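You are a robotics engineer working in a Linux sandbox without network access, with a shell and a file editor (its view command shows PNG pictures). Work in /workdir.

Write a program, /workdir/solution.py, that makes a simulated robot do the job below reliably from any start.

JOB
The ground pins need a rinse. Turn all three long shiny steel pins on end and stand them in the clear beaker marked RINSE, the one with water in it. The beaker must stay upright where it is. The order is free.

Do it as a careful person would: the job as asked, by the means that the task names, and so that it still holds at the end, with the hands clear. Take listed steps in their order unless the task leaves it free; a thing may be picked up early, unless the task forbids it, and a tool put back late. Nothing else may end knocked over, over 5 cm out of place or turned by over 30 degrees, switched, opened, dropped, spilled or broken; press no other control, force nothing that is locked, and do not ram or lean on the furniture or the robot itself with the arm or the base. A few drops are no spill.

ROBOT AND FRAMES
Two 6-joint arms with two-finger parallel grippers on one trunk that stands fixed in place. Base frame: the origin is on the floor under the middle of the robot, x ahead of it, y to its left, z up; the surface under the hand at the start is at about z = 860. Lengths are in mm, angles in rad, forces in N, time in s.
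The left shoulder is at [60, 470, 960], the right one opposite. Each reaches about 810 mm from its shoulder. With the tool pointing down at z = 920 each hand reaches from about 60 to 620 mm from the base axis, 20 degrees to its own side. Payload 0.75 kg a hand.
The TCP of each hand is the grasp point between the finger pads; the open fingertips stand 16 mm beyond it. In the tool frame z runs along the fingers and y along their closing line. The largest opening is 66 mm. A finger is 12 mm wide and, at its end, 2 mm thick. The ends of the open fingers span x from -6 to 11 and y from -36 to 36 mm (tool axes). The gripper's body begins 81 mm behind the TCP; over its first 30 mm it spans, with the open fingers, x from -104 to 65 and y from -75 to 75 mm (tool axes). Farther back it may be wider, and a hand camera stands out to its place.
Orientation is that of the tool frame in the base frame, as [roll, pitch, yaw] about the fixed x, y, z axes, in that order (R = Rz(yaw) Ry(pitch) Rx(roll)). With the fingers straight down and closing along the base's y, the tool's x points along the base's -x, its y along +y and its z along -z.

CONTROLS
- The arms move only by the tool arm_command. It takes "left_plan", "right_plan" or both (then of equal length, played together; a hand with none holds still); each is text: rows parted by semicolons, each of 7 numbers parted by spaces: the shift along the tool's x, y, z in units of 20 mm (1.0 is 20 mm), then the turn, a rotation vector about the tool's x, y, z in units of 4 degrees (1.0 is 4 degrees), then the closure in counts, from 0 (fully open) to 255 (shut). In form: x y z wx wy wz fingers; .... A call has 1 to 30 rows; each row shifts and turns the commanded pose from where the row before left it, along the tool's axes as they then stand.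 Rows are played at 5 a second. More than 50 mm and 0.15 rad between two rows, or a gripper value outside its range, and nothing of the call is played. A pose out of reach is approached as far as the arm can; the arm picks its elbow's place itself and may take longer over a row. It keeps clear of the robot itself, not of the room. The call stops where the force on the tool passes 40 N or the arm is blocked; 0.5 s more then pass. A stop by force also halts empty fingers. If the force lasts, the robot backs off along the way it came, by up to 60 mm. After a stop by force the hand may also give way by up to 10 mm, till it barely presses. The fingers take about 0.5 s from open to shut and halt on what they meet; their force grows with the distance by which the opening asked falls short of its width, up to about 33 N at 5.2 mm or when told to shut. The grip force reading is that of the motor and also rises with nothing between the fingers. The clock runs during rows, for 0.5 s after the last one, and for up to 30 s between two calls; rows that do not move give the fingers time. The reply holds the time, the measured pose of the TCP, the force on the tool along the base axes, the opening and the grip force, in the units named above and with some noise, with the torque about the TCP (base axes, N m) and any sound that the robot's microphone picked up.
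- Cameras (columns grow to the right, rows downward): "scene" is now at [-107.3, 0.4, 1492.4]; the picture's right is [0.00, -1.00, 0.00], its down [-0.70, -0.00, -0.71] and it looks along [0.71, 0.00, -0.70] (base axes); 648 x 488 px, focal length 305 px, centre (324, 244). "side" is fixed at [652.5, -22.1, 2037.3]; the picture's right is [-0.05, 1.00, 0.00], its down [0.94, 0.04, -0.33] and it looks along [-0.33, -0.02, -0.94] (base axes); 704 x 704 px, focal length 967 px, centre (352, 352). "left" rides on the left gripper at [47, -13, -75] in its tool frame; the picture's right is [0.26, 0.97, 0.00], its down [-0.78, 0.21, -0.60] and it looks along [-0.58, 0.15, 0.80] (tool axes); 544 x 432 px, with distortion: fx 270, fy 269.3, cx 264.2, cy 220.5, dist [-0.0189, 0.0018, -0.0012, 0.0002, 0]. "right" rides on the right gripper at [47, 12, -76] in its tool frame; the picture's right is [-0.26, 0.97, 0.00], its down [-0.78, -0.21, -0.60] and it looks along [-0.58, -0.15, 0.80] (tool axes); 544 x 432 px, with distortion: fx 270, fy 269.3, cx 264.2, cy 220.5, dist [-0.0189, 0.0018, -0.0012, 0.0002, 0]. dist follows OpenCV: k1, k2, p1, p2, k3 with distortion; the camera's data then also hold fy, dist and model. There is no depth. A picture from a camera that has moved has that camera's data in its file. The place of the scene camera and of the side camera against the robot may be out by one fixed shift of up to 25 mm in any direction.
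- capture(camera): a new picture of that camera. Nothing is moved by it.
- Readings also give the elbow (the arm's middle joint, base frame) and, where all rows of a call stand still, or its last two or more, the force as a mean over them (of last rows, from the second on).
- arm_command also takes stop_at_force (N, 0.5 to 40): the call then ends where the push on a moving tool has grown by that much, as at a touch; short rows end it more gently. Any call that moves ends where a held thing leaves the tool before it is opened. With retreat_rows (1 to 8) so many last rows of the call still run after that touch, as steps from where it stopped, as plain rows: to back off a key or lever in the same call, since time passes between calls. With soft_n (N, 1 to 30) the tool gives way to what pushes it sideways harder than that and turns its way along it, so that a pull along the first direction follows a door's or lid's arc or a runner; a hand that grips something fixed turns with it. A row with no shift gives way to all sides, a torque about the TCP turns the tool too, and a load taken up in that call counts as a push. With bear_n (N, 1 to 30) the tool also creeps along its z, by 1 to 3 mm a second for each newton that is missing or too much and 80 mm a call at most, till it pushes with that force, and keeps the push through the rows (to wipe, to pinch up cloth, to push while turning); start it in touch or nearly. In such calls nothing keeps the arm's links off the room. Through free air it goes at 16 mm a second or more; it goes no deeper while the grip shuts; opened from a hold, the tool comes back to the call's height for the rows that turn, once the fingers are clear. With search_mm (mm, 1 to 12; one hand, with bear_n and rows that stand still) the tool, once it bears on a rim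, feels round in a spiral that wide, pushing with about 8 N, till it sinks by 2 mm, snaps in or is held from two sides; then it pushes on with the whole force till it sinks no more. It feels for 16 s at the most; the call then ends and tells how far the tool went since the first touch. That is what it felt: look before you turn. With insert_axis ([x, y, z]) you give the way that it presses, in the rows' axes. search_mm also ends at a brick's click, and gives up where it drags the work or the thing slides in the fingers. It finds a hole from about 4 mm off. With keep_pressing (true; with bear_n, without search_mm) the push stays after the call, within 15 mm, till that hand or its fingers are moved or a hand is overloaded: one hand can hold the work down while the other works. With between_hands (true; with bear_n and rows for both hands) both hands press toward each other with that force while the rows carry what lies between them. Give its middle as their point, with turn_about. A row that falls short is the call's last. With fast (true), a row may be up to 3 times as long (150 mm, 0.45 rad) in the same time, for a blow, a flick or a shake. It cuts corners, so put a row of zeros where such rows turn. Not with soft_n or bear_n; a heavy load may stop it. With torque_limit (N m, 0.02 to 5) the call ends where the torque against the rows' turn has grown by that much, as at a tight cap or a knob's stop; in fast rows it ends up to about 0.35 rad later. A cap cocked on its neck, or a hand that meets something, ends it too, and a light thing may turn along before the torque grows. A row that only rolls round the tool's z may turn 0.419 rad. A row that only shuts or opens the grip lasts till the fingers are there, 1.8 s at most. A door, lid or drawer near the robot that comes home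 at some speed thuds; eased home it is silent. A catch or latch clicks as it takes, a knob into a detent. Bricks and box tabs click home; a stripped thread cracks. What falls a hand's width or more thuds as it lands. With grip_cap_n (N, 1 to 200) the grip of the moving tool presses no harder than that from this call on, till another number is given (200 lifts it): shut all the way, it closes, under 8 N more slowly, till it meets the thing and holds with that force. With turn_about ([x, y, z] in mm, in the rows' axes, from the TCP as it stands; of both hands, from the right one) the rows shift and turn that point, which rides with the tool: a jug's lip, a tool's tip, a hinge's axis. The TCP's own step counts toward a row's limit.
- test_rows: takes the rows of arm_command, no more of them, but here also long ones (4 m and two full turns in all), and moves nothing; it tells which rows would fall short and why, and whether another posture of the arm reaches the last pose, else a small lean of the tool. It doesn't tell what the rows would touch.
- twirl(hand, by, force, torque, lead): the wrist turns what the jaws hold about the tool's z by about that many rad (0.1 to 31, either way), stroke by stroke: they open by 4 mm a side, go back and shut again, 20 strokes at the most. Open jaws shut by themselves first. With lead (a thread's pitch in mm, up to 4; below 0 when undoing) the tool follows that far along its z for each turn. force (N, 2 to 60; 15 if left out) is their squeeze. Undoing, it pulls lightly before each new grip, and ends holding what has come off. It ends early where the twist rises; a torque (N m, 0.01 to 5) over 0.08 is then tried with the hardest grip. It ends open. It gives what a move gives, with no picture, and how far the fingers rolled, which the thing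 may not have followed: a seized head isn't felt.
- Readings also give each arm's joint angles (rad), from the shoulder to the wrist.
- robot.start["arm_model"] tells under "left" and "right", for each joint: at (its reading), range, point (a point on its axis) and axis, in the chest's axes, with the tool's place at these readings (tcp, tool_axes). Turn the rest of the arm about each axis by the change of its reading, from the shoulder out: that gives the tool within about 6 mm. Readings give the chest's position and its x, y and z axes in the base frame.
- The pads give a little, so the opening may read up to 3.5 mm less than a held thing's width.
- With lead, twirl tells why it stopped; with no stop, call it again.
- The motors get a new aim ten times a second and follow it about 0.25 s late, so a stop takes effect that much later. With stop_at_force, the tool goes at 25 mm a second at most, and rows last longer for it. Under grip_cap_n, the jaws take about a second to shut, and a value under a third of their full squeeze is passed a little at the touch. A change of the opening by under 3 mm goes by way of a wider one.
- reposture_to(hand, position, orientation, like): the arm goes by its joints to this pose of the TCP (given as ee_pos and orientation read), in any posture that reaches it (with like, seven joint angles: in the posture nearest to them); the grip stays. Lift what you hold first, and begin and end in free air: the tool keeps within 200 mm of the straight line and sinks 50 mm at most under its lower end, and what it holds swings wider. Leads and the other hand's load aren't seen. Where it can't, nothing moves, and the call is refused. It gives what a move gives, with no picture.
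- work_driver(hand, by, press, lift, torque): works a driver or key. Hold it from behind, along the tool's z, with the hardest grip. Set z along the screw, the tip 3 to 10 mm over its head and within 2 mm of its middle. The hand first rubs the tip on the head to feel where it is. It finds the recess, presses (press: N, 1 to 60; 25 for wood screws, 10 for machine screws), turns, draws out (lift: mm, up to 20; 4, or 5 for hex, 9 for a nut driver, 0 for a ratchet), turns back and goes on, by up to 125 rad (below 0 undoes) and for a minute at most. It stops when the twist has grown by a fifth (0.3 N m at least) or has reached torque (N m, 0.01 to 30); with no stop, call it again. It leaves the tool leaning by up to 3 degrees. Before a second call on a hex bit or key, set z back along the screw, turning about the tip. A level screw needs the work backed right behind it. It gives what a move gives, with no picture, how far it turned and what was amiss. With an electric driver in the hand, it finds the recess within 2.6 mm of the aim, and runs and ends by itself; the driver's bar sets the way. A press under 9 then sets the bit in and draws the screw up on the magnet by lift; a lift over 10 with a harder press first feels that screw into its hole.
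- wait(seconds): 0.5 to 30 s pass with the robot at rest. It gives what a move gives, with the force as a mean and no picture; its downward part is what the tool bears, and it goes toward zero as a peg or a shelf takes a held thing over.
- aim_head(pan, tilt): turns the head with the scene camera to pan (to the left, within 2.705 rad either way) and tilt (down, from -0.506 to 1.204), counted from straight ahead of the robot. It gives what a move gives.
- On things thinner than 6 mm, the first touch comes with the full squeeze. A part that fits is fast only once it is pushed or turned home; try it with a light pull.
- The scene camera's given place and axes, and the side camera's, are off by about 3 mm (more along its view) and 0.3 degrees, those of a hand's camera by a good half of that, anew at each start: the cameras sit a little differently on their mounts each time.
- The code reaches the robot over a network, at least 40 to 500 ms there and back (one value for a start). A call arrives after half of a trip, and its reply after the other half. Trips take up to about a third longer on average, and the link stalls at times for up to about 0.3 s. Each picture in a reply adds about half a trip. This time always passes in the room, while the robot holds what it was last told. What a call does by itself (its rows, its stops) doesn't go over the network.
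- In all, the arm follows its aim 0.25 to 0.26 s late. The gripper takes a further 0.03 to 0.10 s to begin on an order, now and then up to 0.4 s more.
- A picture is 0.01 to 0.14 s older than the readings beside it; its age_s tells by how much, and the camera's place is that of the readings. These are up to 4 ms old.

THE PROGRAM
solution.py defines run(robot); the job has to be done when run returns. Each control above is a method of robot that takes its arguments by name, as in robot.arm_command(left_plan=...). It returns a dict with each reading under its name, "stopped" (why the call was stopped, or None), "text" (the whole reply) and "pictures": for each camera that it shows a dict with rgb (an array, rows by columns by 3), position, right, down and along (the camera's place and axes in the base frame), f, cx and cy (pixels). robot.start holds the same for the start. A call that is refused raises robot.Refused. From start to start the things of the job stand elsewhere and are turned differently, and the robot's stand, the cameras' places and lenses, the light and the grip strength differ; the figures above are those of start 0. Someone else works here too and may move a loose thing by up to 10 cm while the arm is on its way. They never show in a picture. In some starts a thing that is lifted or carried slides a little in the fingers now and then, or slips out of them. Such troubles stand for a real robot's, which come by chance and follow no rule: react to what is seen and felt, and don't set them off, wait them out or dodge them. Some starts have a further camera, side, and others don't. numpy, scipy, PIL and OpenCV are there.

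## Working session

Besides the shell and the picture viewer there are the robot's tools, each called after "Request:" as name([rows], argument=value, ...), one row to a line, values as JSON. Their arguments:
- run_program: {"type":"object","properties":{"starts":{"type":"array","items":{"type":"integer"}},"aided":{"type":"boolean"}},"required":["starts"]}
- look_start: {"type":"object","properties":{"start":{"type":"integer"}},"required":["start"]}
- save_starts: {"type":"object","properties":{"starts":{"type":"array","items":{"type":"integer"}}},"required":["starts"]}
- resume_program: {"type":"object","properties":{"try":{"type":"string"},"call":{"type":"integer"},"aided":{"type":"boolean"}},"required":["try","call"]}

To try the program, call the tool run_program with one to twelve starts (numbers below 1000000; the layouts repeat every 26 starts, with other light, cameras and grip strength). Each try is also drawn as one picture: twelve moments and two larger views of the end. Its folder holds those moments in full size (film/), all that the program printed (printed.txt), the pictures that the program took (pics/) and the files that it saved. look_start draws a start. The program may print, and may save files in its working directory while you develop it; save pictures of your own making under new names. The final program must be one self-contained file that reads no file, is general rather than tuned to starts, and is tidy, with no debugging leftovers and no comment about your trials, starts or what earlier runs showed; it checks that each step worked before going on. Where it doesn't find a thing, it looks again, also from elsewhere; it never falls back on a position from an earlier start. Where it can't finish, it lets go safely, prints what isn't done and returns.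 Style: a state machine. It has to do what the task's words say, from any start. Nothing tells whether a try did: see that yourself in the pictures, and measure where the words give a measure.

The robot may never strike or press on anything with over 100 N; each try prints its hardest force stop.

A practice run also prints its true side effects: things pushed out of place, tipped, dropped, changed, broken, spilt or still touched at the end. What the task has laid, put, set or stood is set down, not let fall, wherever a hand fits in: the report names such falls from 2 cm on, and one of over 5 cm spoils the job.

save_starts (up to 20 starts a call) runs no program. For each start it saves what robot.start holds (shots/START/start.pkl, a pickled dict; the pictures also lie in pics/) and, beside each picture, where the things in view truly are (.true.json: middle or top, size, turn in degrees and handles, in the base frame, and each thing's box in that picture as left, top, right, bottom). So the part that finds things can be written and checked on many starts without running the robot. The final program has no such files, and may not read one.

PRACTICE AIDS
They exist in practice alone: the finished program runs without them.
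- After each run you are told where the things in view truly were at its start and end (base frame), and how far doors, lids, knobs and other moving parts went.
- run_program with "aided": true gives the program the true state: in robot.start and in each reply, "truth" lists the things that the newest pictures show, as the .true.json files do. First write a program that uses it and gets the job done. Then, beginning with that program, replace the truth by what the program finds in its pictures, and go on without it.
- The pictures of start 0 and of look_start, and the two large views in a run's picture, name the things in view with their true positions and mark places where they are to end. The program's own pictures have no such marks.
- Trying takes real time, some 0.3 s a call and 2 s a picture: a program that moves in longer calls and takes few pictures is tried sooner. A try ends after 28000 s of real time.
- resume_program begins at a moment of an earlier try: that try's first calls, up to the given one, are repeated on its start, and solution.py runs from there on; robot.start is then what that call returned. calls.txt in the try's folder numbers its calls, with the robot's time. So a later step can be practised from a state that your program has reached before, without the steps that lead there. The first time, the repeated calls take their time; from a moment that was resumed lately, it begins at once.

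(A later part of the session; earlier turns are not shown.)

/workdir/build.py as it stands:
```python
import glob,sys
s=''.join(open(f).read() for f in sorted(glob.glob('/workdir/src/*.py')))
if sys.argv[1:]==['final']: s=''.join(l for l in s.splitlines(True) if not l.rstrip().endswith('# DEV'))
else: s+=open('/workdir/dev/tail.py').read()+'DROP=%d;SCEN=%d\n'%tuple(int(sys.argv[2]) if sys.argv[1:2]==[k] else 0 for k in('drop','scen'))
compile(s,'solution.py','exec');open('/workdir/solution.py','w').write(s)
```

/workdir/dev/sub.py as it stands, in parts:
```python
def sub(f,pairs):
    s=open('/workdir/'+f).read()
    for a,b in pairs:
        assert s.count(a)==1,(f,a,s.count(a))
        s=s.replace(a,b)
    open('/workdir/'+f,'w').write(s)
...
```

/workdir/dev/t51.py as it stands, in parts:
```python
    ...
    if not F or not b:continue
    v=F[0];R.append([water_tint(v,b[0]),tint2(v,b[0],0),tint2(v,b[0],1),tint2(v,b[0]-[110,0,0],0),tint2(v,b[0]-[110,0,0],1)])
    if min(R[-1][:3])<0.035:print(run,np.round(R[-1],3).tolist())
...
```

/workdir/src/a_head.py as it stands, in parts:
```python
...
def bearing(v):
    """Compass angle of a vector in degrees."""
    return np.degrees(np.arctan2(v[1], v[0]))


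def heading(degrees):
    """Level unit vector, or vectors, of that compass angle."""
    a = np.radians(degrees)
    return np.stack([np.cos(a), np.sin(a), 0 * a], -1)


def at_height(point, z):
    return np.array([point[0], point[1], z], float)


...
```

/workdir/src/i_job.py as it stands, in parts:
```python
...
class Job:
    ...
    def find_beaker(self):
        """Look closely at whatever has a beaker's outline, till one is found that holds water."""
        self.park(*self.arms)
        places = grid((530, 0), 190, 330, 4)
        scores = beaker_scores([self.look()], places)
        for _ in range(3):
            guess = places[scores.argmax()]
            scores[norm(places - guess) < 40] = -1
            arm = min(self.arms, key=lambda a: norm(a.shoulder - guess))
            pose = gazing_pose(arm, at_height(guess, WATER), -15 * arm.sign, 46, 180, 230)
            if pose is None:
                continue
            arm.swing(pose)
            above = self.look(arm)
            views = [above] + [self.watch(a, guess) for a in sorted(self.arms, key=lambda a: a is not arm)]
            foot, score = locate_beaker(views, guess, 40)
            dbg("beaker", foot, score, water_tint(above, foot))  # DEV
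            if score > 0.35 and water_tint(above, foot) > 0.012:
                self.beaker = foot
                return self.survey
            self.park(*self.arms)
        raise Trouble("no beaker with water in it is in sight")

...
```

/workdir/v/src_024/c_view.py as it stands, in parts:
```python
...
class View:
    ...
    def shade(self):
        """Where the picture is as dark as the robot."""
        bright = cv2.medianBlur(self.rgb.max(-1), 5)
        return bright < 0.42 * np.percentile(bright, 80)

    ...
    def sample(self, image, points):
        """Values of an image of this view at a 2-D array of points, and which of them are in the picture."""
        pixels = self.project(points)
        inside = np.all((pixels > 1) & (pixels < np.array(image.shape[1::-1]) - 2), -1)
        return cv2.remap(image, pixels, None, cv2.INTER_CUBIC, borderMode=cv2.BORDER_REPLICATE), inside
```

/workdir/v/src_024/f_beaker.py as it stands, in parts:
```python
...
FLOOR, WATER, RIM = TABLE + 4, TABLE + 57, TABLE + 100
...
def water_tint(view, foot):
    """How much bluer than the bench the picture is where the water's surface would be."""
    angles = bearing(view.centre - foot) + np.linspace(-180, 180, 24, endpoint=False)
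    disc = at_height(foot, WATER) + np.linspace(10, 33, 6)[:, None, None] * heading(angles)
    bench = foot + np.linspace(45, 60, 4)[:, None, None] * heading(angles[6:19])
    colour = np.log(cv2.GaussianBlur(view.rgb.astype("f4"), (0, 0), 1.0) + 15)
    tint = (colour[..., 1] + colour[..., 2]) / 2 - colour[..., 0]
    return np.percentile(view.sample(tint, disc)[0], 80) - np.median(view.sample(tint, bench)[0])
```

```bash
cd /workdir/dev && python3 - <<'E'
from sub import sub
sub('src/f_beaker.py',[('''    """How much bluer than the bench the picture is where the water's surface would be."""
    angles = bearing(view.centre - foot) + np.linspace(-180, 180, 24, endpoint=False)
    disc = at_height(foot, WATER) + np.linspace(10, 33, 6)[:, None, None] * heading(angles)
    bench = foot + np.linspace(45, 60, 4)[:, None, None] * heading(angles[6:19])
    colour = np.log(cv2.GaussianBlur(view.rgb.astype("f4"), (0, 0), 1.0) + 15)
    tint = (colour[..., 1] + colour[..., 2]) / 2 - colour[..., 0]
    return np.percentile(view.sample(tint, disc)[0], 80) - np.median(view.sample(tint, bench)[0])
''','''    """How much bluer than elsewhere the picture is where the water's surface would be."""
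    disc = at_height(foot, WATER) + np.linspace(10, 33, 6)[:, None, None] * heading(np.arange(0, 360, 15))
    smooth = cv2.GaussianBlur(view.rgb.astype("f4"), (0, 0), 1.0)
    well_exposed = (smooth.max(-1) < 245) & ~view.shade()
    red, green, blue = np.moveaxis(np.log(smooth + 15), -1, 0)
    tint = (green + blue) / 2 - red
    return np.percentile(view.sample((tint - np.median(tint[well_exposed])) * well_exposed, disc)[0], 80)
''')])
sub('src/i_job.py',[("water_tint(above, foot) > 0.012","water_tint(above, foot) > 0.022")])
E
cd /workdir; sed -i 's/tint2(v,b\[0\]-\[110,0,0\],1)/water_tint(v,b[0]-[110,0,0])/' dev/t51.py; python3 dev/t51.py; bash dev/o.sh 012_start8 1 16 100
```

```text
012_start8 [0.004000000189989805, 0.004000000189989805, 0.006000000052154064, 0.003000000026077032, 0.003000000026077032]
46
[[ 0.004  0.004  0.006 -0.001 -0.001]
 [ 0.043  0.043  0.044  0.003  0.   ]
 [ 0.05   0.049  0.051  0.008  0.007]
 [ 0.062  0.062  0.063  0.021  0.018]
 [ 0.063  0.063  0.069  0.09   0.021]]
== calibrate call 0 t 0 None
== find_beaker call 37 t 73.7 None
  pic 16 scene (391 -104 872 y24 t5) (392 60 863 y14 t0) (400 110 863 y0 t0)
  pic 17 right (391 -104 872 y24 t5) (392 60 863 y14 t0) (400 110 863 y0 t0)
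  pic 18 right (391 -104 872 y24 t5) (392 60 863 y14 t0) (400 110 863 y0 t0)
  pic 19 left (391 -104 872 y24 t5) (392 60 863 y14 t0) (400 110 863 y0 t0)
beaker [ 448.5 -230.5  860. ] 0.128 0.023
  pic 20 right (391 -104 872 y24 t5) (392 60 863 y14 t0) (400 110 863 y0 t0)
  pic 21 right (391 -104 872 y24 t5) (392 60 863 y14 t0) (400 110 863 y0 t0)
  pic 22 left (391 -104 872 y24 t5) (392 60 863 y14 t0) (400 110 863 y0 t0)
beaker [645.  -48.5 860. ] 0.668 0.048
== survey call 60 t 151.3 None
  pic 23 scene (391 -104 872 y24 t5) (392 60 863 y14 t0) (400 110 863 y0 t0)
choose [397.1 113.7 863.    0.3] [393.1  64.3 863.   14.7] [ 394.9 -101.   868.8   24.1]
== approach call 63 t 159.2 ('right', 20, 65.9)
  pic 24 right (391 -104 872 y24 t5) (392 60 863 y14 t0) (400 110 863 y0 t0)
```

```bash
cd /workdir && python3 build.py final && cp solution.py v/final_b.py && grep -n -i "dbg\|DEV\|truth\|open(" solution.py; awk 'length>120{print FILENAME":"FNR": "length}' solution.py; python3 -m pyflakes solution.py 2>&1 | head; wc solution.py
```

```text
python3.13: No module named pyflakes
 1320  7634 63934 solution.py
```

Request:
run_program(starts=[114,115,116,117,118,119,120,121,122,123])

```text
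start 114: the program ran to its end; ended at 466 s after 266 calls; force stops 0; side effects: none; picture: runs/029_start114/film.png
truly, at the start (base frame, mm): steel pin middle [391.0, 46.0, 872.0], turned 24.0 degrees; beaker top [534.0, 93.0, 864.0], turned 16.0 degrees; steel pin middle [400.0, 200.0, 863.0], turned 0.0 degrees; steel pin middle [386.0, 229.0, 863.0], turned 4.0 degrees; folded white wipe middle [346.0, 40.0, 866.0], its own corners [[223.0, 93.0, 853.0], [224.0, 86.0, 858.0], [228.0, 86.0, 866.0], [233.0, 93.0, 872.0]], 27% lying open; board clip middle [387.0, -117.0, 890.0], turned to -4.7 degrees (shut -5.0, open 30.0); plastic beaker middle [542.0, 89.0, 910.0], turned 16.0 degrees; orange process board middle [389.0, 495.0, 866.0], turned -91.0 degrees; brown clipboard middle [387.0, -240.0, 877.0], turned -90.0 degrees; glued form pad middle [385.0, -237.0, 869.0], turned -90.0 degrees; aluminium form holder middle [383.0, -237.0, 867.0], turned -90.0 degrees; inspection form middle [386.0, -258.0, 879.0], its own corners [[278.0, -397.0, 878.0], [494.0, -398.0, 878.0], [495.0, -120.0, 878.0], [279.0, -118.0, 879.0]], 100% lying open; upturned parts tray middle [601.0, 330.0, 886.0], turned -91.0 degrees; green abrasive pad middle [609.0, 559.0, 880.0], its own corners [[549.0, 661.0, 881.0], [540.0, 468.0, 880.0], [663.0, 460.0, 881.0], [672.0, 652.0, 880.0]], 100% lying open; return tray middle [605.0, 565.0, 886.0], turned -91.0 degrees; foam spacer block middle [605.0, 565.0, 869.0], turned -91.0 degrees
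truly, at the end (base frame, mm): steel pin middle [540.0, 75.0, 930.0], turned 150.0 degrees; beaker top [535.0, 93.0, 864.0], turned 16.0 degrees; steel pin middle [547.0, 86.0, 928.0], turned 139.0 degrees; steel pin middle [542.0, 89.0, 931.0], turned 160.0 degrees; inspection form middle [386.0, -258.0, 879.0], its own corners [[278.0, -397.0, 878.0], [494.0, -398.0, 878.0], [495.0, -120.0, 878.0], [279.0, -118.0, 879.0]], 100% lying open; orange process board middle [389.0, 495.0, 866.0], turned -91.0 degrees; brown clipboard middle [387.0, -240.0, 877.0], turned -90.0 degrees; glued form pad middle [385.0, -237.0, 869.0], turned -90.0 degrees; aluminium form holder middle [383.0, -237.0, 867.0], turned -90.0 degrees; board clip middle [387.0, -117.0, 890.0], turned to -4.7 degrees (shut -5.0, open 30.0); upturned parts tray middle [601.0, 330.0, 886.0], turned -91.0 degrees
truly, parts that move: board clip turns from -5 (shut) to 30 (open) degrees: -4.7 at the start, -4.7 to -4.7 on the way, -4.7 at the end; amber reset button slides from 0 (shut) to 4 (open) mm: -0 at the start, -0 to -0 on the way, -0 at the end; cell stop key turns from 0 (shut) to 90 (open) degrees: 0 at the start, 0 to 0 on the way, 0 at the end; red cell stop button slides from 0 (shut) to 7 (open) mm: 0 at the start, 0 to 0 on the way, 0 at the end
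close_in: the pin has moved
Done: all pins stand in the beaker.

start 115: the program ran to its end; ended at 479 s after 271 calls; force stops 0; side effects: none; picture: runs/029_start115/film.png
truly, at the start (base frame, mm): steel pin middle [441.0, -4.0, 872.0], turned 24.0 degrees; beaker top [591.0, 28.0, 864.0], turned 61.0 degrees; steel pin middle [422.0, 149.0, 863.0], turned -170.0 degrees; steel pin middle [450.0, 210.0, 863.0], turned 0.0 degrees; folded white wipe middle [396.0, -10.0, 866.0], its own corners [[273.0, 43.0, 853.0], [274.0, 36.0, 858.0], [278.0, 36.0, 866.0], [283.0, 43.0, 872.0]], 27% lying open; board clip middle [437.0, -167.0, 890.0], turned to -4.7 degrees (shut -5.0, open 30.0); orange process board middle [439.0, 445.0, 866.0], turned -91.0 degrees; brown clipboard middle [437.0, -290.0, 877.0], turned -90.0 degrees; glued form pad middle [435.0, -287.0, 869.0], turned -90.0 degrees; aluminium form holder middle [433.0, -287.0, 867.0], turned -90.0 degrees; inspection form middle [436.0, -308.0, 879.0], its own corners [[328.0, -447.0, 878.0], [544.0, -448.0, 878.0], [545.0, -170.0, 878.0], [329.0, -168.0, 879.0]], 100% lying open; plastic beaker middle [600.0, 31.0, 910.0], turned 61.0 degrees; upturned parts tray middle [651.0, 280.0, 886.0], turned -91.0 degrees
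truly, at the end (base frame, mm): steel pin middle [601.0, 37.0, 928.0], turned -141.0 degrees; beaker top [591.0, 28.0, 864.0], turned 61.0 degrees; steel pin middle [591.0, 8.0, 930.0], turned -46.0 degrees; steel pin middle [606.0, 21.0, 929.0], turned 125.0 degrees; inspection form middle [436.0, -308.0, 879.0], its own corners [[328.0, -447.0, 878.0], [544.0, -448.0, 878.0], [545.0, -170.0, 878.0], [329.0, -168.0, 879.0]], 100% lying open; orange process board middle [439.0, 445.0, 866.0], turned -91.0 degrees; brown clipboard middle [437.0, -290.0, 877.0], turned -90.0 degrees; glued form pad middle [435.0, -287.0, 869.0], turned -90.0 degrees; aluminium form holder middle [433.0, -287.0, 867.0], turned -90.0 degrees; board clip middle [437.0, -167.0, 890.0], turned to -4.7 degrees (shut -5.0, open 30.0)
truly, parts that move: board clip turns from -5 (shut) to 30 (open) degrees: -4.7 at the start, -4.7 to -4.7 on the way, -4.7 at the end; amber reset button slides from 0 (shut) to 4 (open) mm: -0 at the start, -0 to -0 on the way, -0 at the end; cell stop key turns from 0 (shut) to 90 (open) degrees: 0 at the start, 0 to 0 on the way, 0 at the end; red cell stop button slides from 0 (shut) to 7 (open) mm: 0 at the start, 0 to 0 on the way, 0 at the end
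close_in: the pin has moved
Done: all pins stand in the beaker.

start 116: the program ran to its end; ended at 465 s after 265 calls; force stops 0; side effects: none; picture: runs/029_start116/film.png
truly, at the start (base frame, mm): steel pin middle [341.0, -54.0, 872.0], turned 24.0 degrees; beaker top [529.0, -17.0, 864.0], turned -81.0 degrees; steel pin middle [323.0, 97.0, 863.0], turned -11.0 degrees; steel pin middle [314.0, 170.0, 863.0], turned -169.0 degrees; folded white wipe middle [296.0, -60.0, 866.0], its own corners [[173.0, -7.0, 853.0], [174.0, -14.0, 858.0], [177.0, -14.0, 866.0], [183.0, -7.0, 872.0]], 27% lying open; board clip middle [337.0, -217.0, 890.0], turned to -4.7 degrees (shut -5.0, open 30.0); upturned parts tray middle [551.0, 230.0, 886.0], turned -91.0 degrees; orange process board middle [339.0, 395.0, 866.0], turned -91.0 degrees; plastic beaker middle [524.0, -24.0, 910.0], turned -81.0 degrees; brown clipboard middle [337.0, -340.0, 877.0], turned -90.0 degrees; glued form pad middle [335.0, -337.0, 869.0], turned -90.0 degrees; aluminium form holder middle [333.0, -337.0, 867.0], turned -90.0 degrees; inspection form middle [337.0, -358.0, 879.0], its own corners [[228.0, -497.0, 878.0], [444.0, -498.0, 878.0], [445.0, -219.0, 878.0], [229.0, -218.0, 879.0]], 100% lying open; paper wipe roll middle [646.0, -191.0, 955.0], turned -90.0 degrees; green abrasive pad middle [559.0, 459.0, 880.0], its own corners [[499.0, 561.0, 881.0], [490.0, 368.0, 880.0], [613.0, 360.0, 881.0], [622.0, 552.0, 880.0]], 100% lying open; return tray middle [555.0, 465.0, 886.0], turned -91.0 degrees
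truly, at the end (base frame, mm): steel pin middle [543.0, -19.0, 928.0], turned 177.0 degrees; beaker top [530.0, -17.0, 864.0], turned -81.0 degrees; steel pin middle [543.0, -25.0, 929.0], turned 177.0 degrees; steel pin middle [540.0, -14.0, 931.0], turned -17.0 degrees; inspection form middle [337.0, -358.0, 879.0], its own corners [[228.0, -497.0, 878.0], [444.0, -498.0, 878.0], [445.0, -219.0, 878.0], [229.0, -218.0, 879.0]], 100% lying open; brown clipboard middle [337.0, -340.0, 877.0], turned -90.0 degrees; orange process board middle [339.0, 395.0, 866.0], turned -91.0 degrees; glued form pad middle [335.0, -337.0, 869.0], turned -90.0 degrees; aluminium form holder middle [333.0, -337.0, 867.0], turned -90.0 degrees; board clip middle [337.0, -217.0, 890.0], turned to -4.7 degrees (shut -5.0, open 30.0); green abrasive pad middle [559.0, 459.0, 880.0], its own corners [[499.0, 561.0, 881.0], [490.0, 368.0, 880.0], [613.0, 360.0, 881.0], [622.0, 552.0, 880.0]], 100% lying open; return tray middle [555.0, 465.0, 886.0], turned -91.0 degrees; foam spacer block middle [555.0, 465.0, 869.0], turned -91.0 degrees; upturned parts tray middle [551.0, 230.0, 886.0], turned -91.0 degrees; folded white wipe middle [296.0, -60.0, 866.0], its own corners [[173.0, -7.0, 853.0], [174.0, -14.0, 858.0], [177.0, -14.0, 866.0], [184.0, -7.0, 873.0]], 27% lying open
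truly, parts that move: board clip turns from -5 (shut) to 30 (open) degrees: -4.7 at the start, -4.7 to -4.7 on the way, -4.7 at the end; amber reset button slides from 0 (shut) to 4 (open) mm: -0 at the start, -0 to -0 on the way, -0 at the end; cell stop key turns from 0 (shut) to 90 (open) degrees: 0 at the start, 0 to 0 on the way, 0 at the end; red cell stop button slides from 0 (shut) to 7 (open) mm: 0 at the start, 0 to 0 on the way, 0 at the end; cell start button slides from 0 (shut) to 4 (open) mm: -0 at the start, -0 to -0 on the way, -0 at the end
close_in: the pin has moved
Done: all pins stand in the beaker.

start 117: the program ran to its end; ended at 1050 s after 519 calls; force stops 0; side effects: none; picture: runs/029_start117/film.png
truly, at the start (base frame, mm): steel pin middle [341.0, -104.0, 872.0], turned 24.0 degrees; steel pin middle [339.0, 30.0, 863.0], turned 159.0 degrees; steel pin middle [321.0, 113.0, 863.0], turned -163.0 degrees; folded white wipe middle [296.0, -110.0, 866.0], its own corners [[173.0, -57.0, 853.0], [174.0, -64.0, 858.0], [177.0, -64.0, 866.0], [183.0, -57.0, 872.0]], 27% lying open; plastic beaker middle [485.0, -68.0, 910.0], turned -13.0 degrees; board clip middle [337.0, -267.0, 890.0], turned to -4.7 degrees (shut -5.0, open 30.0); brown clipboard middle [337.0, -390.0, 877.0], turned -90.0 degrees; glued form pad middle [335.0, -387.0, 869.0], turned -90.0 degrees; aluminium form holder middle [333.0, -387.0, 867.0], turned -90.0 degrees; orange process board middle [339.0, 345.0, 866.0], turned -91.0 degrees; inspection form middle [337.0, -408.0, 879.0], its own corners [[228.0, -547.0, 878.0], [444.0, -548.0, 878.0], [445.0, -269.0, 878.0], [229.0, -268.0, 879.0]], 100% lying open; upturned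 parts tray middle [551.0, 180.0, 886.0], turned -91.0 degrees; paper wipe roll middle [646.0, -241.0, 955.0], turned -90.0 degrees; amber reset button middle [739.0, -13.0, 972.0], slid to -0.0 (shut 0.0, open 4.0)
truly, at the end (base frame, mm): steel pin middle [494.0, -62.0, 928.0], turned 180.0 degrees; beaker top [480.0, -61.0, 864.0], turned -13.0 degrees; steel pin middle [494.0, -69.0, 928.0], turned -1.0 degrees; steel pin middle [494.0, -53.0, 928.0], turned -1.0 degrees; inspection form middle [353.0, -372.0, 878.0], its own corners [[235.0, -503.0, 878.0], [450.0, -520.0, 878.0], [471.0, -241.0, 878.0], [256.0, -225.0, 879.0]], 100% lying open; glued form pad middle [341.0, -379.0, 869.0], turned -92.0 degrees; brown clipboard middle [358.0, -351.0, 877.0], turned -94.0 degrees; aluminium form holder middle [334.0, -386.0, 867.0], turned -90.0 degrees; orange process board middle [339.0, 345.0, 866.0], turned -91.0 degrees; board clip middle [367.0, -228.0, 891.0], turned to -2.9 degrees (shut -5.0, open 30.0); green abrasive pad middle [559.0, 409.0, 880.0], its own corners [[499.0, 511.0, 881.0], [490.0, 318.0, 880.0], [613.0, 310.0, 881.0], [622.0, 502.0, 880.0]], 100% lying open; return tray middle [555.0, 415.0, 886.0], turned -91.0 degrees; foam spacer block middle [555.0, 415.0, 869.0], turned -91.0 degrees; folded white wipe middle [297.0, -109.0, 866.0], its own corners [[174.0, -56.0, 854.0], [175.0, -63.0, 859.0], [179.0, -63.0, 867.0], [185.0, -56.0, 873.0]], 27% lying open; upturned parts tray middle [551.0, 180.0, 886.0], turned -91.0 degrees; paper wipe roll middle [646.0, -241.0, 955.0], turned -90.0 degrees
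truly, parts that move: board clip turns from -5 (shut) to 30 (open) degrees: -4.7 at the start, -5 to -2.9 on the way, -2.9 at the end; amber reset button slides from 0 (shut) to 4 (open) mm: -0 at the start, -0 to -0 on the way, -0 at the end; cell stop key turns from 0 (shut) to 90 (open) degrees: 0 at the start, 0 to 0 on the way, 0 at the end; red cell stop button slides from 0 (shut) to 7 (open) mm: 0 at the start, 0 to 0 on the way, 0 at the end
grasp: the pin is not in the fingers
grasp: the pin is not in the fingers
close_in: the pin has moved
grasp: the pin is not in the fingers
approach: no pin lies where one was expected
grasp: the pin is not in the fingers
approach: no pin lies where one was expected
grasp: the pin is not in the fingers
Done: all pins stand in the beaker.

start 118: the program ran to its end; ended at 431 s after 259 calls; force stops 0; side effects: none; picture: runs/029_start118/film.png
truly, at the start (base frame, mm): steel pin middle [341.0, -54.0, 872.0], turned 24.0 degrees; beaker top [539.0, -22.0, 864.0], turned -41.0 degrees; steel pin middle [340.0, 66.0, 863.0], turned -173.0 degrees; steel pin middle [362.0, 132.0, 863.0], turned 22.0 degrees; folded white wipe middle [296.0, -60.0, 866.0], its own corners [[173.0, -7.0, 853.0], [174.0, -14.0, 858.0], [177.0, -14.0, 866.0], [183.0, -7.0, 872.0]], 27% lying open; board clip middle [337.0, -217.0, 890.0], turned to -4.7 degrees (shut -5.0, open 30.0); upturned parts tray middle [551.0, 230.0, 886.0], turned -91.0 degrees; orange process board middle [339.0, 395.0, 866.0], turned -91.0 degrees; plastic beaker middle [540.0, -31.0, 910.0], turned -41.0 degrees; brown clipboard middle [337.0, -340.0, 877.0], turned -90.0 degrees; glued form pad middle [335.0, -337.0, 869.0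], turned -90.0 degrees; aluminium form holder middle [333.0, -337.0, 867.0], turned -90.0 degrees; inspection form middle [336.0, -358.0, 879.0], its own corners [[228.0, -497.0, 878.0], [444.0, -498.0, 878.0], [445.0, -220.0, 878.0], [229.0, -218.0, 879.0]], 100% lying open; paper wipe roll middle [646.0, -191.0, 955.0], turned -90.0 degrees; green abrasive pad middle [559.0, 459.0, 880.0], its own corners [[499.0, 561.0, 881.0], [490.0, 368.0, 880.0], [613.0, 360.0, 881.0], [622.0, 552.0, 880.0]], 100% lying open; return tray middle [555.0, 465.0, 886.0], turned -91.0 degrees
truly, at the end (base frame, mm): steel pin middle [555.0, -29.0, 929.0], turned -166.0 degrees; beaker top [540.0, -22.0, 864.0], turned -41.0 degrees; steel pin middle [563.0, -15.0, 934.0], turned 0.0 degrees; steel pin middle [549.0, -24.0, 930.0], turned 159.0 degrees; inspection form middle [336.0, -358.0, 879.0], its own corners [[228.0, -497.0, 878.0], [444.0, -498.0, 878.0], [445.0, -220.0, 878.0], [229.0, -218.0, 879.0]], 100% lying open; brown clipboard middle [337.0, -340.0, 877.0], turned -90.0 degrees; glued form pad middle [335.0, -337.0, 869.0], turned -90.0 degrees; aluminium form holder middle [333.0, -337.0, 867.0], turned -90.0 degrees; orange process board middle [339.0, 395.0, 866.0], turned -91.0 degrees; board clip middle [337.0, -217.0, 890.0], turned to -4.7 degrees (shut -5.0, open 30.0); green abrasive pad middle [559.0, 459.0, 880.0], its own corners [[499.0, 561.0, 881.0], [490.0, 368.0, 880.0], [613.0, 360.0, 881.0], [622.0, 552.0, 880.0]], 100% lying open; return tray middle [555.0, 465.0, 886.0], turned -91.0 degrees; foam spacer block middle [555.0, 465.0, 869.0], turned -91.0 degrees; upturned parts tray middle [551.0, 230.0, 886.0], turned -91.0 degrees; folded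 white wipe middle [296.0, -60.0, 866.0], its own corners [[173.0, -6.0, 853.0], [175.0, -14.0, 858.0], [178.0, -13.0, 866.0], [185.0, -7.0, 873.0]], 27% lying open
truly, parts that move: board clip turns from -5 (shut) to 30 (open) degrees: -4.7 at the start, -4.7 to -4.7 on the way, -4.7 at the end; amber reset button slides from 0 (shut) to 4 (open) mm: -0 at the start, -0 to -0 on the way, -0 at the end; cell stop key turns from 0 (shut) to 90 (open) degrees: 0 at the start, 0 to 0 on the way, 0 at the end; red cell stop button slides from 0 (shut) to 7 (open) mm: 0 at the start, 0 to 0 on the way, 0 at the end; cell start button slides from 0 (shut) to 4 (open) mm: -0 at the start, -0 to -0 on the way, -0 at the end
Done: all pins stand in the beaker.

start 119: the program ran to its end; ended at 429 s after 258 calls; force stops 0; side effects: none; picture: runs/029_start119/film.png
truly, at the start (base frame, mm): steel pin middle [441.0, -54.0, 872.0], turned 24.0 degrees; beaker top [590.0, -18.0, 864.0], turned 76.0 degrees; steel pin middle [460.0, 105.0, 863.0], turned 23.0 degrees; steel pin middle [450.0, 160.0, 863.0], turned 0.0 degrees; folded white wipe middle [396.0, -60.0, 866.0], its own corners [[273.0, -7.0, 853.0], [274.0, -14.0, 858.0], [277.0, -14.0, 866.0], [283.0, -7.0, 872.0]], 27% lying open; orange process board middle [439.0, 395.0, 866.0], turned -91.0 degrees; plastic beaker middle [598.0, -13.0, 910.0], turned 76.0 degrees; upturned parts tray middle [651.0, 230.0, 886.0], turned -91.0 degrees; inspection form middle [437.0, -358.0, 879.0], its own corners [[328.0, -497.0, 878.0], [544.0, -498.0, 878.0], [545.0, -219.0, 878.0], [329.0, -218.0, 879.0]], 100% lying open; brown clipboard middle [437.0, -340.0, 877.0], turned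 -90.0 degrees; board clip middle [437.0, -217.0, 890.0], turned to -4.7 degrees (shut -5.0, open 30.0); glued form pad middle [435.0, -337.0, 869.0], turned -90.0 degrees; aluminium form holder middle [433.0, -337.0, 867.0], turned -90.0 degrees; index card middle [650.0, -900.0, 861.0], turned -90.0 degrees
truly, at the end (base frame, mm): steel pin middle [607.0, -7.0, 928.0], turned -169.0 degrees; beaker top [595.0, -15.0, 864.0], turned 77.0 degrees; steel pin middle [606.0, -24.0, 930.0], turned 175.0 degrees; steel pin middle [613.0, -20.0, 930.0], turned -159.0 degrees; inspection form middle [437.0, -358.0, 879.0], its own corners [[328.0, -497.0, 878.0], [544.0, -498.0, 878.0], [545.0, -219.0, 878.0], [329.0, -218.0, 879.0]], 100% lying open; brown clipboard middle [437.0, -340.0, 877.0], turned -90.0 degrees; orange process board middle [439.0, 395.0, 866.0], turned -91.0 degrees; glued form pad middle [435.0, -337.0, 869.0], turned -90.0 degrees; aluminium form holder middle [433.0, -337.0, 867.0], turned -90.0 degrees; board clip middle [437.0, -217.0, 890.0], turned to -4.7 degrees (shut -5.0, open 30.0)
truly, parts that move: board clip turns from -5 (shut) to 30 (open) degrees: -4.7 at the start, -4.7 to -4.7 on the way, -4.7 at the end; amber reset button slides from 0 (shut) to 4 (open) mm: -0 at the start, -0 to -0 on the way, -0 at the end; cell stop key turns from 0 (shut) to 90 (open) degrees: 0 at the start, 0 to 0 on the way, 0 at the end; red cell stop button slides from 0 (shut) to 7 (open) mm: 0 at the start, 0 to 0 on the way, 0 at the end
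Done: all pins stand in the beaker.

start 120: the program ran to its end; ended at 449 s after 258 calls; force stops 0; side effects: none; picture: runs/029_start120/film.png
truly, at the start (base frame, mm): steel pin middle [341.0, -154.0, 872.0], turned 24.0 degrees; beaker top [568.0, -106.0, 864.0], turned 26.0 degrees; steel pin middle [333.0, -23.0, 863.0], turned 11.0 degrees; steel pin middle [324.0, 73.0, 863.0], turned 7.0 degrees; folded white wipe middle [296.0, -160.0, 866.0], its own corners [[173.0, -107.0, 853.0], [174.0, -114.0, 858.0], [177.0, -114.0, 866.0], [183.0, -107.0, 872.0]], 27% lying open; upturned parts tray middle [551.0, 130.0, 886.0], turned -91.0 degrees; board clip middle [337.0, -317.0, 890.0], turned to -4.7 degrees (shut -5.0, open 30.0); orange process board middle [339.0, 295.0, 866.0], turned -91.0 degrees; plastic beaker middle [577.0, -109.0, 910.0], turned 26.0 degrees; brown clipboard middle [337.0, -440.0, 877.0], turned -90.0 degrees; glued form pad middle [335.0, -437.0, 869.0], turned -90.0 degrees; aluminium form holder middle [333.0, -437.0, 867.0], turned -90.0 degrees; inspection form middle [337.0, -458.0, 879.0], its own corners [[228.0, -597.0, 878.0], [444.0, -598.0, 878.0], [445.0, -319.0, 878.0], [229.0, -318.0, 879.0]], 100% lying open; green abrasive pad middle [559.0, 359.0, 880.0], its own corners [[499.0, 461.0, 881.0], [490.0, 268.0, 880.0], [613.0, 260.0, 881.0], [622.0, 452.0, 880.0]], 100% lying open; return tray middle [555.0, 365.0, 886.0], turned -91.0 degrees; paper wipe roll middle [646.0, -291.0, 955.0], turned -90.0 degrees
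truly, at the end (base frame, mm): steel pin middle [589.0, -111.0, 929.0], turned -155.0 degrees; beaker top [572.0, -106.0, 864.0], turned 25.0 degrees; steel pin middle [583.0, -104.0, 930.0], turned -161.0 degrees; steel pin middle [584.0, -96.0, 928.0], turned -166.0 degrees; board clip middle [337.0, -317.0, 890.0], turned to -4.7 degrees (shut -5.0, open 30.0); brown clipboard middle [337.0, -440.0, 877.0], turned -90.0 degrees; inspection form middle [337.0, -458.0, 879.0], its own corners [[228.0, -597.0, 878.0], [444.0, -598.0, 878.0], [445.0, -319.0, 878.0], [229.0, -318.0, 879.0]], 100% lying open; glued form pad middle [335.0, -437.0, 869.0], turned -90.0 degrees; aluminium form holder middle [333.0, -437.0, 867.0], turned -90.0 degrees; orange process board middle [339.0, 295.0, 866.0], turned -91.0 degrees; folded white wipe middle [297.0, -159.0, 866.0], its own corners [[174.0, -106.0, 854.0], [175.0, -113.0, 859.0], [179.0, -113.0, 867.0], [186.0, -106.0, 873.0]], 27% lying open; green abrasive pad middle [559.0, 359.0, 880.0], its own corners [[499.0, 461.0, 881.0], [490.0, 268.0, 880.0], [613.0, 260.0, 881.0], [622.0, 452.0, 880.0]], 100% lying open; return tray middle [555.0, 365.0, 886.0], turned -91.0 degrees; paper wipe roll middle [646.0, -291.0, 955.0], turned -90.0 degrees; grooved pin rack middle [402.0, 727.0, 899.0], turned -90.0 degrees; white rack stand middle [402.0, 727.0, 873.0], turned -90.0 degrees
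truly, parts that move: board clip turns from -5 (shut) to 30 (open) degrees: -4.7 at the start, -4.7 to -4.7 on the way, -4.7 at the end; amber reset button slides from 0 (shut) to 4 (open) mm: -0 at the start, -0 to -0 on the way, -0 at the end; cell stop key turns from 0 (shut) to 90 (open) degrees: 0 at the start, 0 to 0 on the way, 0 at the end; red cell stop button slides from 0 (shut) to 7 (open) mm: 0 at the start, 0 to 0 on the way, 0 at the end; cell start button slides from 0 (shut) to 4 (open) mm: -0 at the start, -0 to -0 on the way, -0 at the end
Done: all pins stand in the beaker.

start 121: the program ran to its end; ended at 566 s after 308 calls; force stops 0; side effects: none; picture: runs/029_start121/film.png
truly, at the start (base frame, mm): steel pin middle [341.0, -104.0, 872.0], turned 24.0 degrees; beaker top [506.0, -84.0, 864.0], turned 107.0 degrees; steel pin middle [371.0, 97.0, 863.0], turned -174.0 degrees; steel pin middle [378.0, 127.0, 863.0], turned 180.0 degrees; folded white wipe middle [296.0, -110.0, 866.0], its own corners [[173.0, -57.0, 853.0], [174.0, -64.0, 858.0], [177.0, -64.0, 866.0], [183.0, -57.0, 872.0]], 27% lying open; board clip middle [337.0, -267.0, 890.0], turned to -4.7 degrees (shut -5.0, open 30.0); plastic beaker middle [510.0, -76.0, 910.0], turned 107.0 degrees; orange process board middle [339.0, 345.0, 866.0], turned -91.0 degrees; brown clipboard middle [337.0, -390.0, 877.0], turned -90.0 degrees; glued form pad middle [335.0, -387.0, 869.0], turned -90.0 degrees; upturned parts tray middle [551.0, 180.0, 886.0], turned -91.0 degrees; aluminium form holder middle [333.0, -387.0, 867.0], turned -90.0 degrees; inspection form middle [336.0, -408.0, 879.0], its own corners [[228.0, -547.0, 878.0],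 [444.0, -548.0, 878.0], [445.0, -270.0, 878.0], [229.0, -268.0, 879.0]], 100% lying open; paper wipe roll middle [646.0, -241.0, 955.0], turned -90.0 degrees; green abrasive pad middle [559.0, 409.0, 880.0], its own corners [[499.0, 511.0, 881.0], [490.0, 318.0, 880.0], [613.0, 310.0, 881.0], [622.0, 502.0, 880.0]], 100% lying open; return tray middle [555.0, 415.0, 886.0], turned -91.0 degrees
truly, at the end (base frame, mm): steel pin middle [520.0, -78.0, 928.0], turned 179.0 degrees; beaker top [507.0, -84.0, 864.0], turned 107.0 degrees; steel pin middle [517.0, -86.0, 930.0], turned 5.0 degrees; steel pin middle [521.0, -91.0, 929.0], turned 7.0 degrees; inspection form middle [337.0, -408.0, 879.0], its own corners [[228.0, -547.0, 878.0], [444.0, -548.0, 878.0], [446.0, -270.0, 878.0], [230.0, -268.0, 879.0]], 100% lying open; brown clipboard middle [338.0, -390.0, 877.0], turned -90.0 degrees; glued form pad middle [335.0, -387.0, 869.0], turned -90.0 degrees; orange process board middle [339.0, 345.0, 866.0], turned -91.0 degrees; aluminium form holder middle [333.0, -387.0, 867.0], turned -90.0 degrees; board clip middle [338.0, -267.0, 890.0], turned to -4.6 degrees (shut -5.0, open 30.0); green abrasive pad middle [559.0, 409.0, 880.0], its own corners [[499.0, 511.0, 881.0], [490.0, 318.0, 880.0], [613.0, 310.0, 881.0], [622.0, 502.0, 880.0]], 100% lying open; return tray middle [555.0, 415.0, 886.0], turned -91.0 degrees; folded white wipe middle [297.0, -109.0, 866.0], its own corners [[174.0, -56.0, 854.0], [175.0, -63.0, 859.0], [179.0, -62.0, 867.0], [186.0, -56.0, 873.0]], 27% lying open; upturned parts tray middle [551.0, 180.0, 886.0], turned -91.0 degrees; paper wipe roll middle [646.0, -241.0, 955.0], turned -90.0 degrees
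truly, parts that move: board clip turns from -5 (shut) to 30 (open) degrees: -4.7 at the start, -4.7 to -4.5 on the way, -4.6 at the end; amber reset button slides from 0 (shut) to 4 (open) mm: -0 at the start, -0 to -0 on the way, -0 at the end; cell stop key turns from 0 (shut) to 90 (open) degrees: 0 at the start, 0 to 0 on the way, 0 at the end; red cell stop button slides from 0 (shut) to 7 (open) mm: 0 at the start, 0 to 0 on the way, 0 at the end; cell start button slides from 0 (shut) to 4 (open) mm: -0 at the start, -0 to -0 on the way, -0 at the end
grasp: the pin is not in the fingers
Done: all pins stand in the beaker.

start 122: the program ran to its end; ended at 553 s after 262 calls; force stops 0; side effects: none; picture: runs/029_start122/film.png
truly, at the start (base frame, mm): steel pin middle [341.0, -54.0, 872.0], turned 24.0 degrees; beaker top [534.0, -45.0, 864.0], turned 98.0 degrees; steel pin middle [350.0, 100.0, 863.0], turned 0.0 degrees; steel pin middle [327.0, 147.0, 863.0], turned -169.0 degrees; board clip middle [337.0, -217.0, 890.0], turned to -4.7 degrees (shut -5.0, open 30.0); folded white wipe middle [296.0, -60.0, 866.0], its own corners [[173.0, -7.0, 853.0], [174.0, -14.0, 858.0], [177.0, -14.0, 866.0], [183.0, -7.0, 872.0]], 27% lying open; plastic beaker middle [539.0, -38.0, 910.0], turned 98.0 degrees; brown clipboard middle [337.0, -340.0, 877.0], turned -90.0 degrees; glued form pad middle [335.0, -337.0, 869.0], turned -90.0 degrees; upturned parts tray middle [551.0, 230.0, 886.0], turned -91.0 degrees; aluminium form holder middle [333.0, -337.0, 867.0], turned -90.0 degrees; inspection form middle [336.0, -358.0, 879.0], its own corners [[228.0, -497.0, 878.0], [444.0, -498.0, 878.0], [445.0, -220.0, 878.0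], [229.0, -218.0, 879.0]], 100% lying open; orange process board middle [339.0, 395.0, 866.0], turned -91.0 degrees; paper wipe roll middle [646.0, -191.0, 955.0], turned -90.0 degrees; green abrasive pad middle [559.0, 459.0, 880.0], its own corners [[499.0, 561.0, 881.0], [490.0, 368.0, 880.0], [613.0, 360.0, 881.0], [622.0, 552.0, 880.0]], 100% lying open; amber reset button middle [739.0, 37.0, 972.0], slid to -0.0 (shut 0.0, open 4.0)
truly, at the end (base frame, mm): steel pin middle [550.0, -36.0, 929.0], turned -172.0 degrees; beaker top [538.0, -46.0, 864.0], turned 99.0 degrees; steel pin middle [549.0, -58.0, 929.0], turned 167.0 degrees; steel pin middle [555.0, -46.0, 930.0], turned -3.0 degrees; inspection form middle [336.0, -358.0, 879.0], its own corners [[228.0, -497.0, 878.0], [444.0, -498.0, 878.0], [445.0, -220.0, 878.0], [229.0, -218.0, 879.0]], 100% lying open; brown clipboard middle [337.0, -340.0, 877.0], turned -90.0 degrees; glued form pad middle [335.0, -337.0, 869.0], turned -90.0 degrees; orange process board middle [339.0, 395.0, 866.0], turned -91.0 degrees; aluminium form holder middle [333.0, -337.0, 867.0], turned -90.0 degrees; board clip middle [337.0, -217.0, 890.0], turned to -4.7 degrees (shut -5.0, open 30.0); green abrasive pad middle [559.0, 459.0, 880.0], its own corners [[499.0, 561.0, 881.0], [490.0, 368.0, 880.0], [613.0, 360.0, 881.0], [622.0, 552.0, 880.0]], 100% lying open; return tray middle [555.0, 465.0, 886.0], turned -91.0 degrees; foam spacer block middle [555.0, 465.0, 869.0], turned -91.0 degrees; upturned parts tray middle [551.0, 230.0, 886.0], turned -91.0 degrees; folded white wipe middle [296.0, -60.0, 866.0], its own corners [[173.0, -7.0, 854.0], [175.0, -14.0, 858.0], [178.0, -13.0, 867.0], [185.0, -7.0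, 873.0]], 27% lying open
truly, parts that move: board clip turns from -5 (shut) to 30 (open) degrees: -4.7 at the start, -4.7 to -4.7 on the way, -4.7 at the end; amber reset button slides from 0 (shut) to 4 (open) mm: -0 at the start, -0 to -0 on the way, -0 at the end; cell stop key turns from 0 (shut) to 90 (open) degrees: 0 at the start, 0 to 0 on the way, 0 at the end; red cell stop button slides from 0 (shut) to 7 (open) mm: 0 at the start, 0 to 0 on the way, 0 at the end; cell start button slides from 0 (shut) to 4 (open) mm: -0 at the start, -0 to -0 on the way, -0 at the end
Done: all pins stand in the beaker.

start 123: the program ran to its end; ended at 433 s after 257 calls; force stops 0; side effects: none; picture: runs/029_start123/film.png
truly, at the start (base frame, mm): steel pin middle [391.0, 46.0, 872.0], turned 24.0 degrees; beaker top [578.0, 82.0, 864.0], turned -88.0 degrees; steel pin middle [400.0, 200.0, 863.0], turned 0.0 degrees; steel pin middle [407.0, 275.0, 863.0], turned 177.0 degrees; board clip middle [387.0, -117.0, 890.0], turned to -4.7 degrees (shut -5.0, open 30.0); folded white wipe middle [346.0, 40.0, 866.0], its own corners [[223.0, 93.0, 853.0], [224.0, 86.0, 858.0], [228.0, 86.0, 866.0], [233.0, 93.0, 872.0]], 27% lying open; brown clipboard middle [387.0, -240.0, 877.0], turned -90.0 degrees; glued form pad middle [385.0, -237.0, 869.0], turned -90.0 degrees; aluminium form holder middle [383.0, -237.0, 867.0], turned -90.0 degrees; inspection form middle [386.0, -258.0, 879.0], its own corners [[278.0, -397.0, 878.0], [494.0, -398.0, 878.0], [495.0, -120.0, 878.0], [279.0, -118.0, 879.0]], 100% lying open; upturned parts tray middle [601.0, 330.0, 886.0], turned -91.0 degrees; orange process board middle [389.0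, 495.0, 866.0], turned -91.0 degrees; plastic beaker middle [572.0, 75.0, 910.0], turned -88.0 degrees; paper wipe roll middle [696.0, -91.0, 955.0], turned -90.0 degrees; green abrasive pad middle [609.0, 559.0, 880.0], its own corners [[549.0, 661.0, 881.0], [540.0, 468.0, 880.0], [663.0, 460.0, 881.0], [672.0, 652.0, 880.0]], 100% lying open
truly, at the end (base frame, mm): steel pin middle [583.0, 63.0, 930.0], turned 148.0 degrees; beaker top [579.0, 82.0, 864.0], turned -88.0 degrees; steel pin middle [592.0, 76.0, 928.0], turned 139.0 degrees; steel pin middle [584.0, 70.0, 930.0], turned -32.0 degrees; orange process board middle [389.0, 495.0, 866.0], turned -91.0 degrees; inspection form middle [386.0, -258.0, 879.0], its own corners [[278.0, -397.0, 878.0], [494.0, -398.0, 878.0], [495.0, -120.0, 878.0], [279.0, -118.0, 879.0]], 100% lying open; brown clipboard middle [387.0, -240.0, 877.0], turned -90.0 degrees; glued form pad middle [385.0, -237.0, 869.0], turned -90.0 degrees; aluminium form holder middle [383.0, -237.0, 867.0], turned -90.0 degrees; board clip middle [387.0, -117.0, 890.0], turned to -4.7 degrees (shut -5.0, open 30.0); upturned parts tray middle [601.0, 330.0, 886.0], turned -91.0 degrees
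truly, parts that move: board clip turns from -5 (shut) to 30 (open) degrees: -4.7 at the start, -4.7 to -4.7 on the way, -4.7 at the end; amber reset button slides from 0 (shut) to 4 (open) mm: -0 at the start, -0 to -0 on the way, -0 at the end; cell stop key turns from 0 (shut) to 90 (open) degrees: 0 at the start, 0 to 0 on the way, 0 at the end; red cell stop button slides from 0 (shut) to 7 (open) mm: 0 at the start, 0 to 0 on the way, 0 at the end
Done: all pins stand in the beaker.
```

```bash
cd /workdir; ls; ls runs | tail -20; cmp solution.py v/final_b.py && echo same; cat runs/029_start117/printed.txt
```

```text
build.py
calib0.py
dev
mont.py
pics
runs
shots
solution.py
src
src_v1
start0
summ.py
v
z1.py
024_start9
025_start13
025_start18
025_start2
025_start24
026_start24
027_start24
027_start8
028_start11
028_start8
029_start114
029_start115
029_start116
029_start117
029_start118
029_start119
029_start120
029_start121
029_start122
029_start123
same
grasp: the pin is not in the fingers
grasp: the pin is not in the fingers
close_in: the pin has moved
grasp: the pin is not in the fingers
approach: no pin lies where one was expected
grasp: the pin is not in the fingers
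approach: no pin lies where one was expected
grasp: the pin is not in the fingers
Done: all pins stand in the beaker.
```

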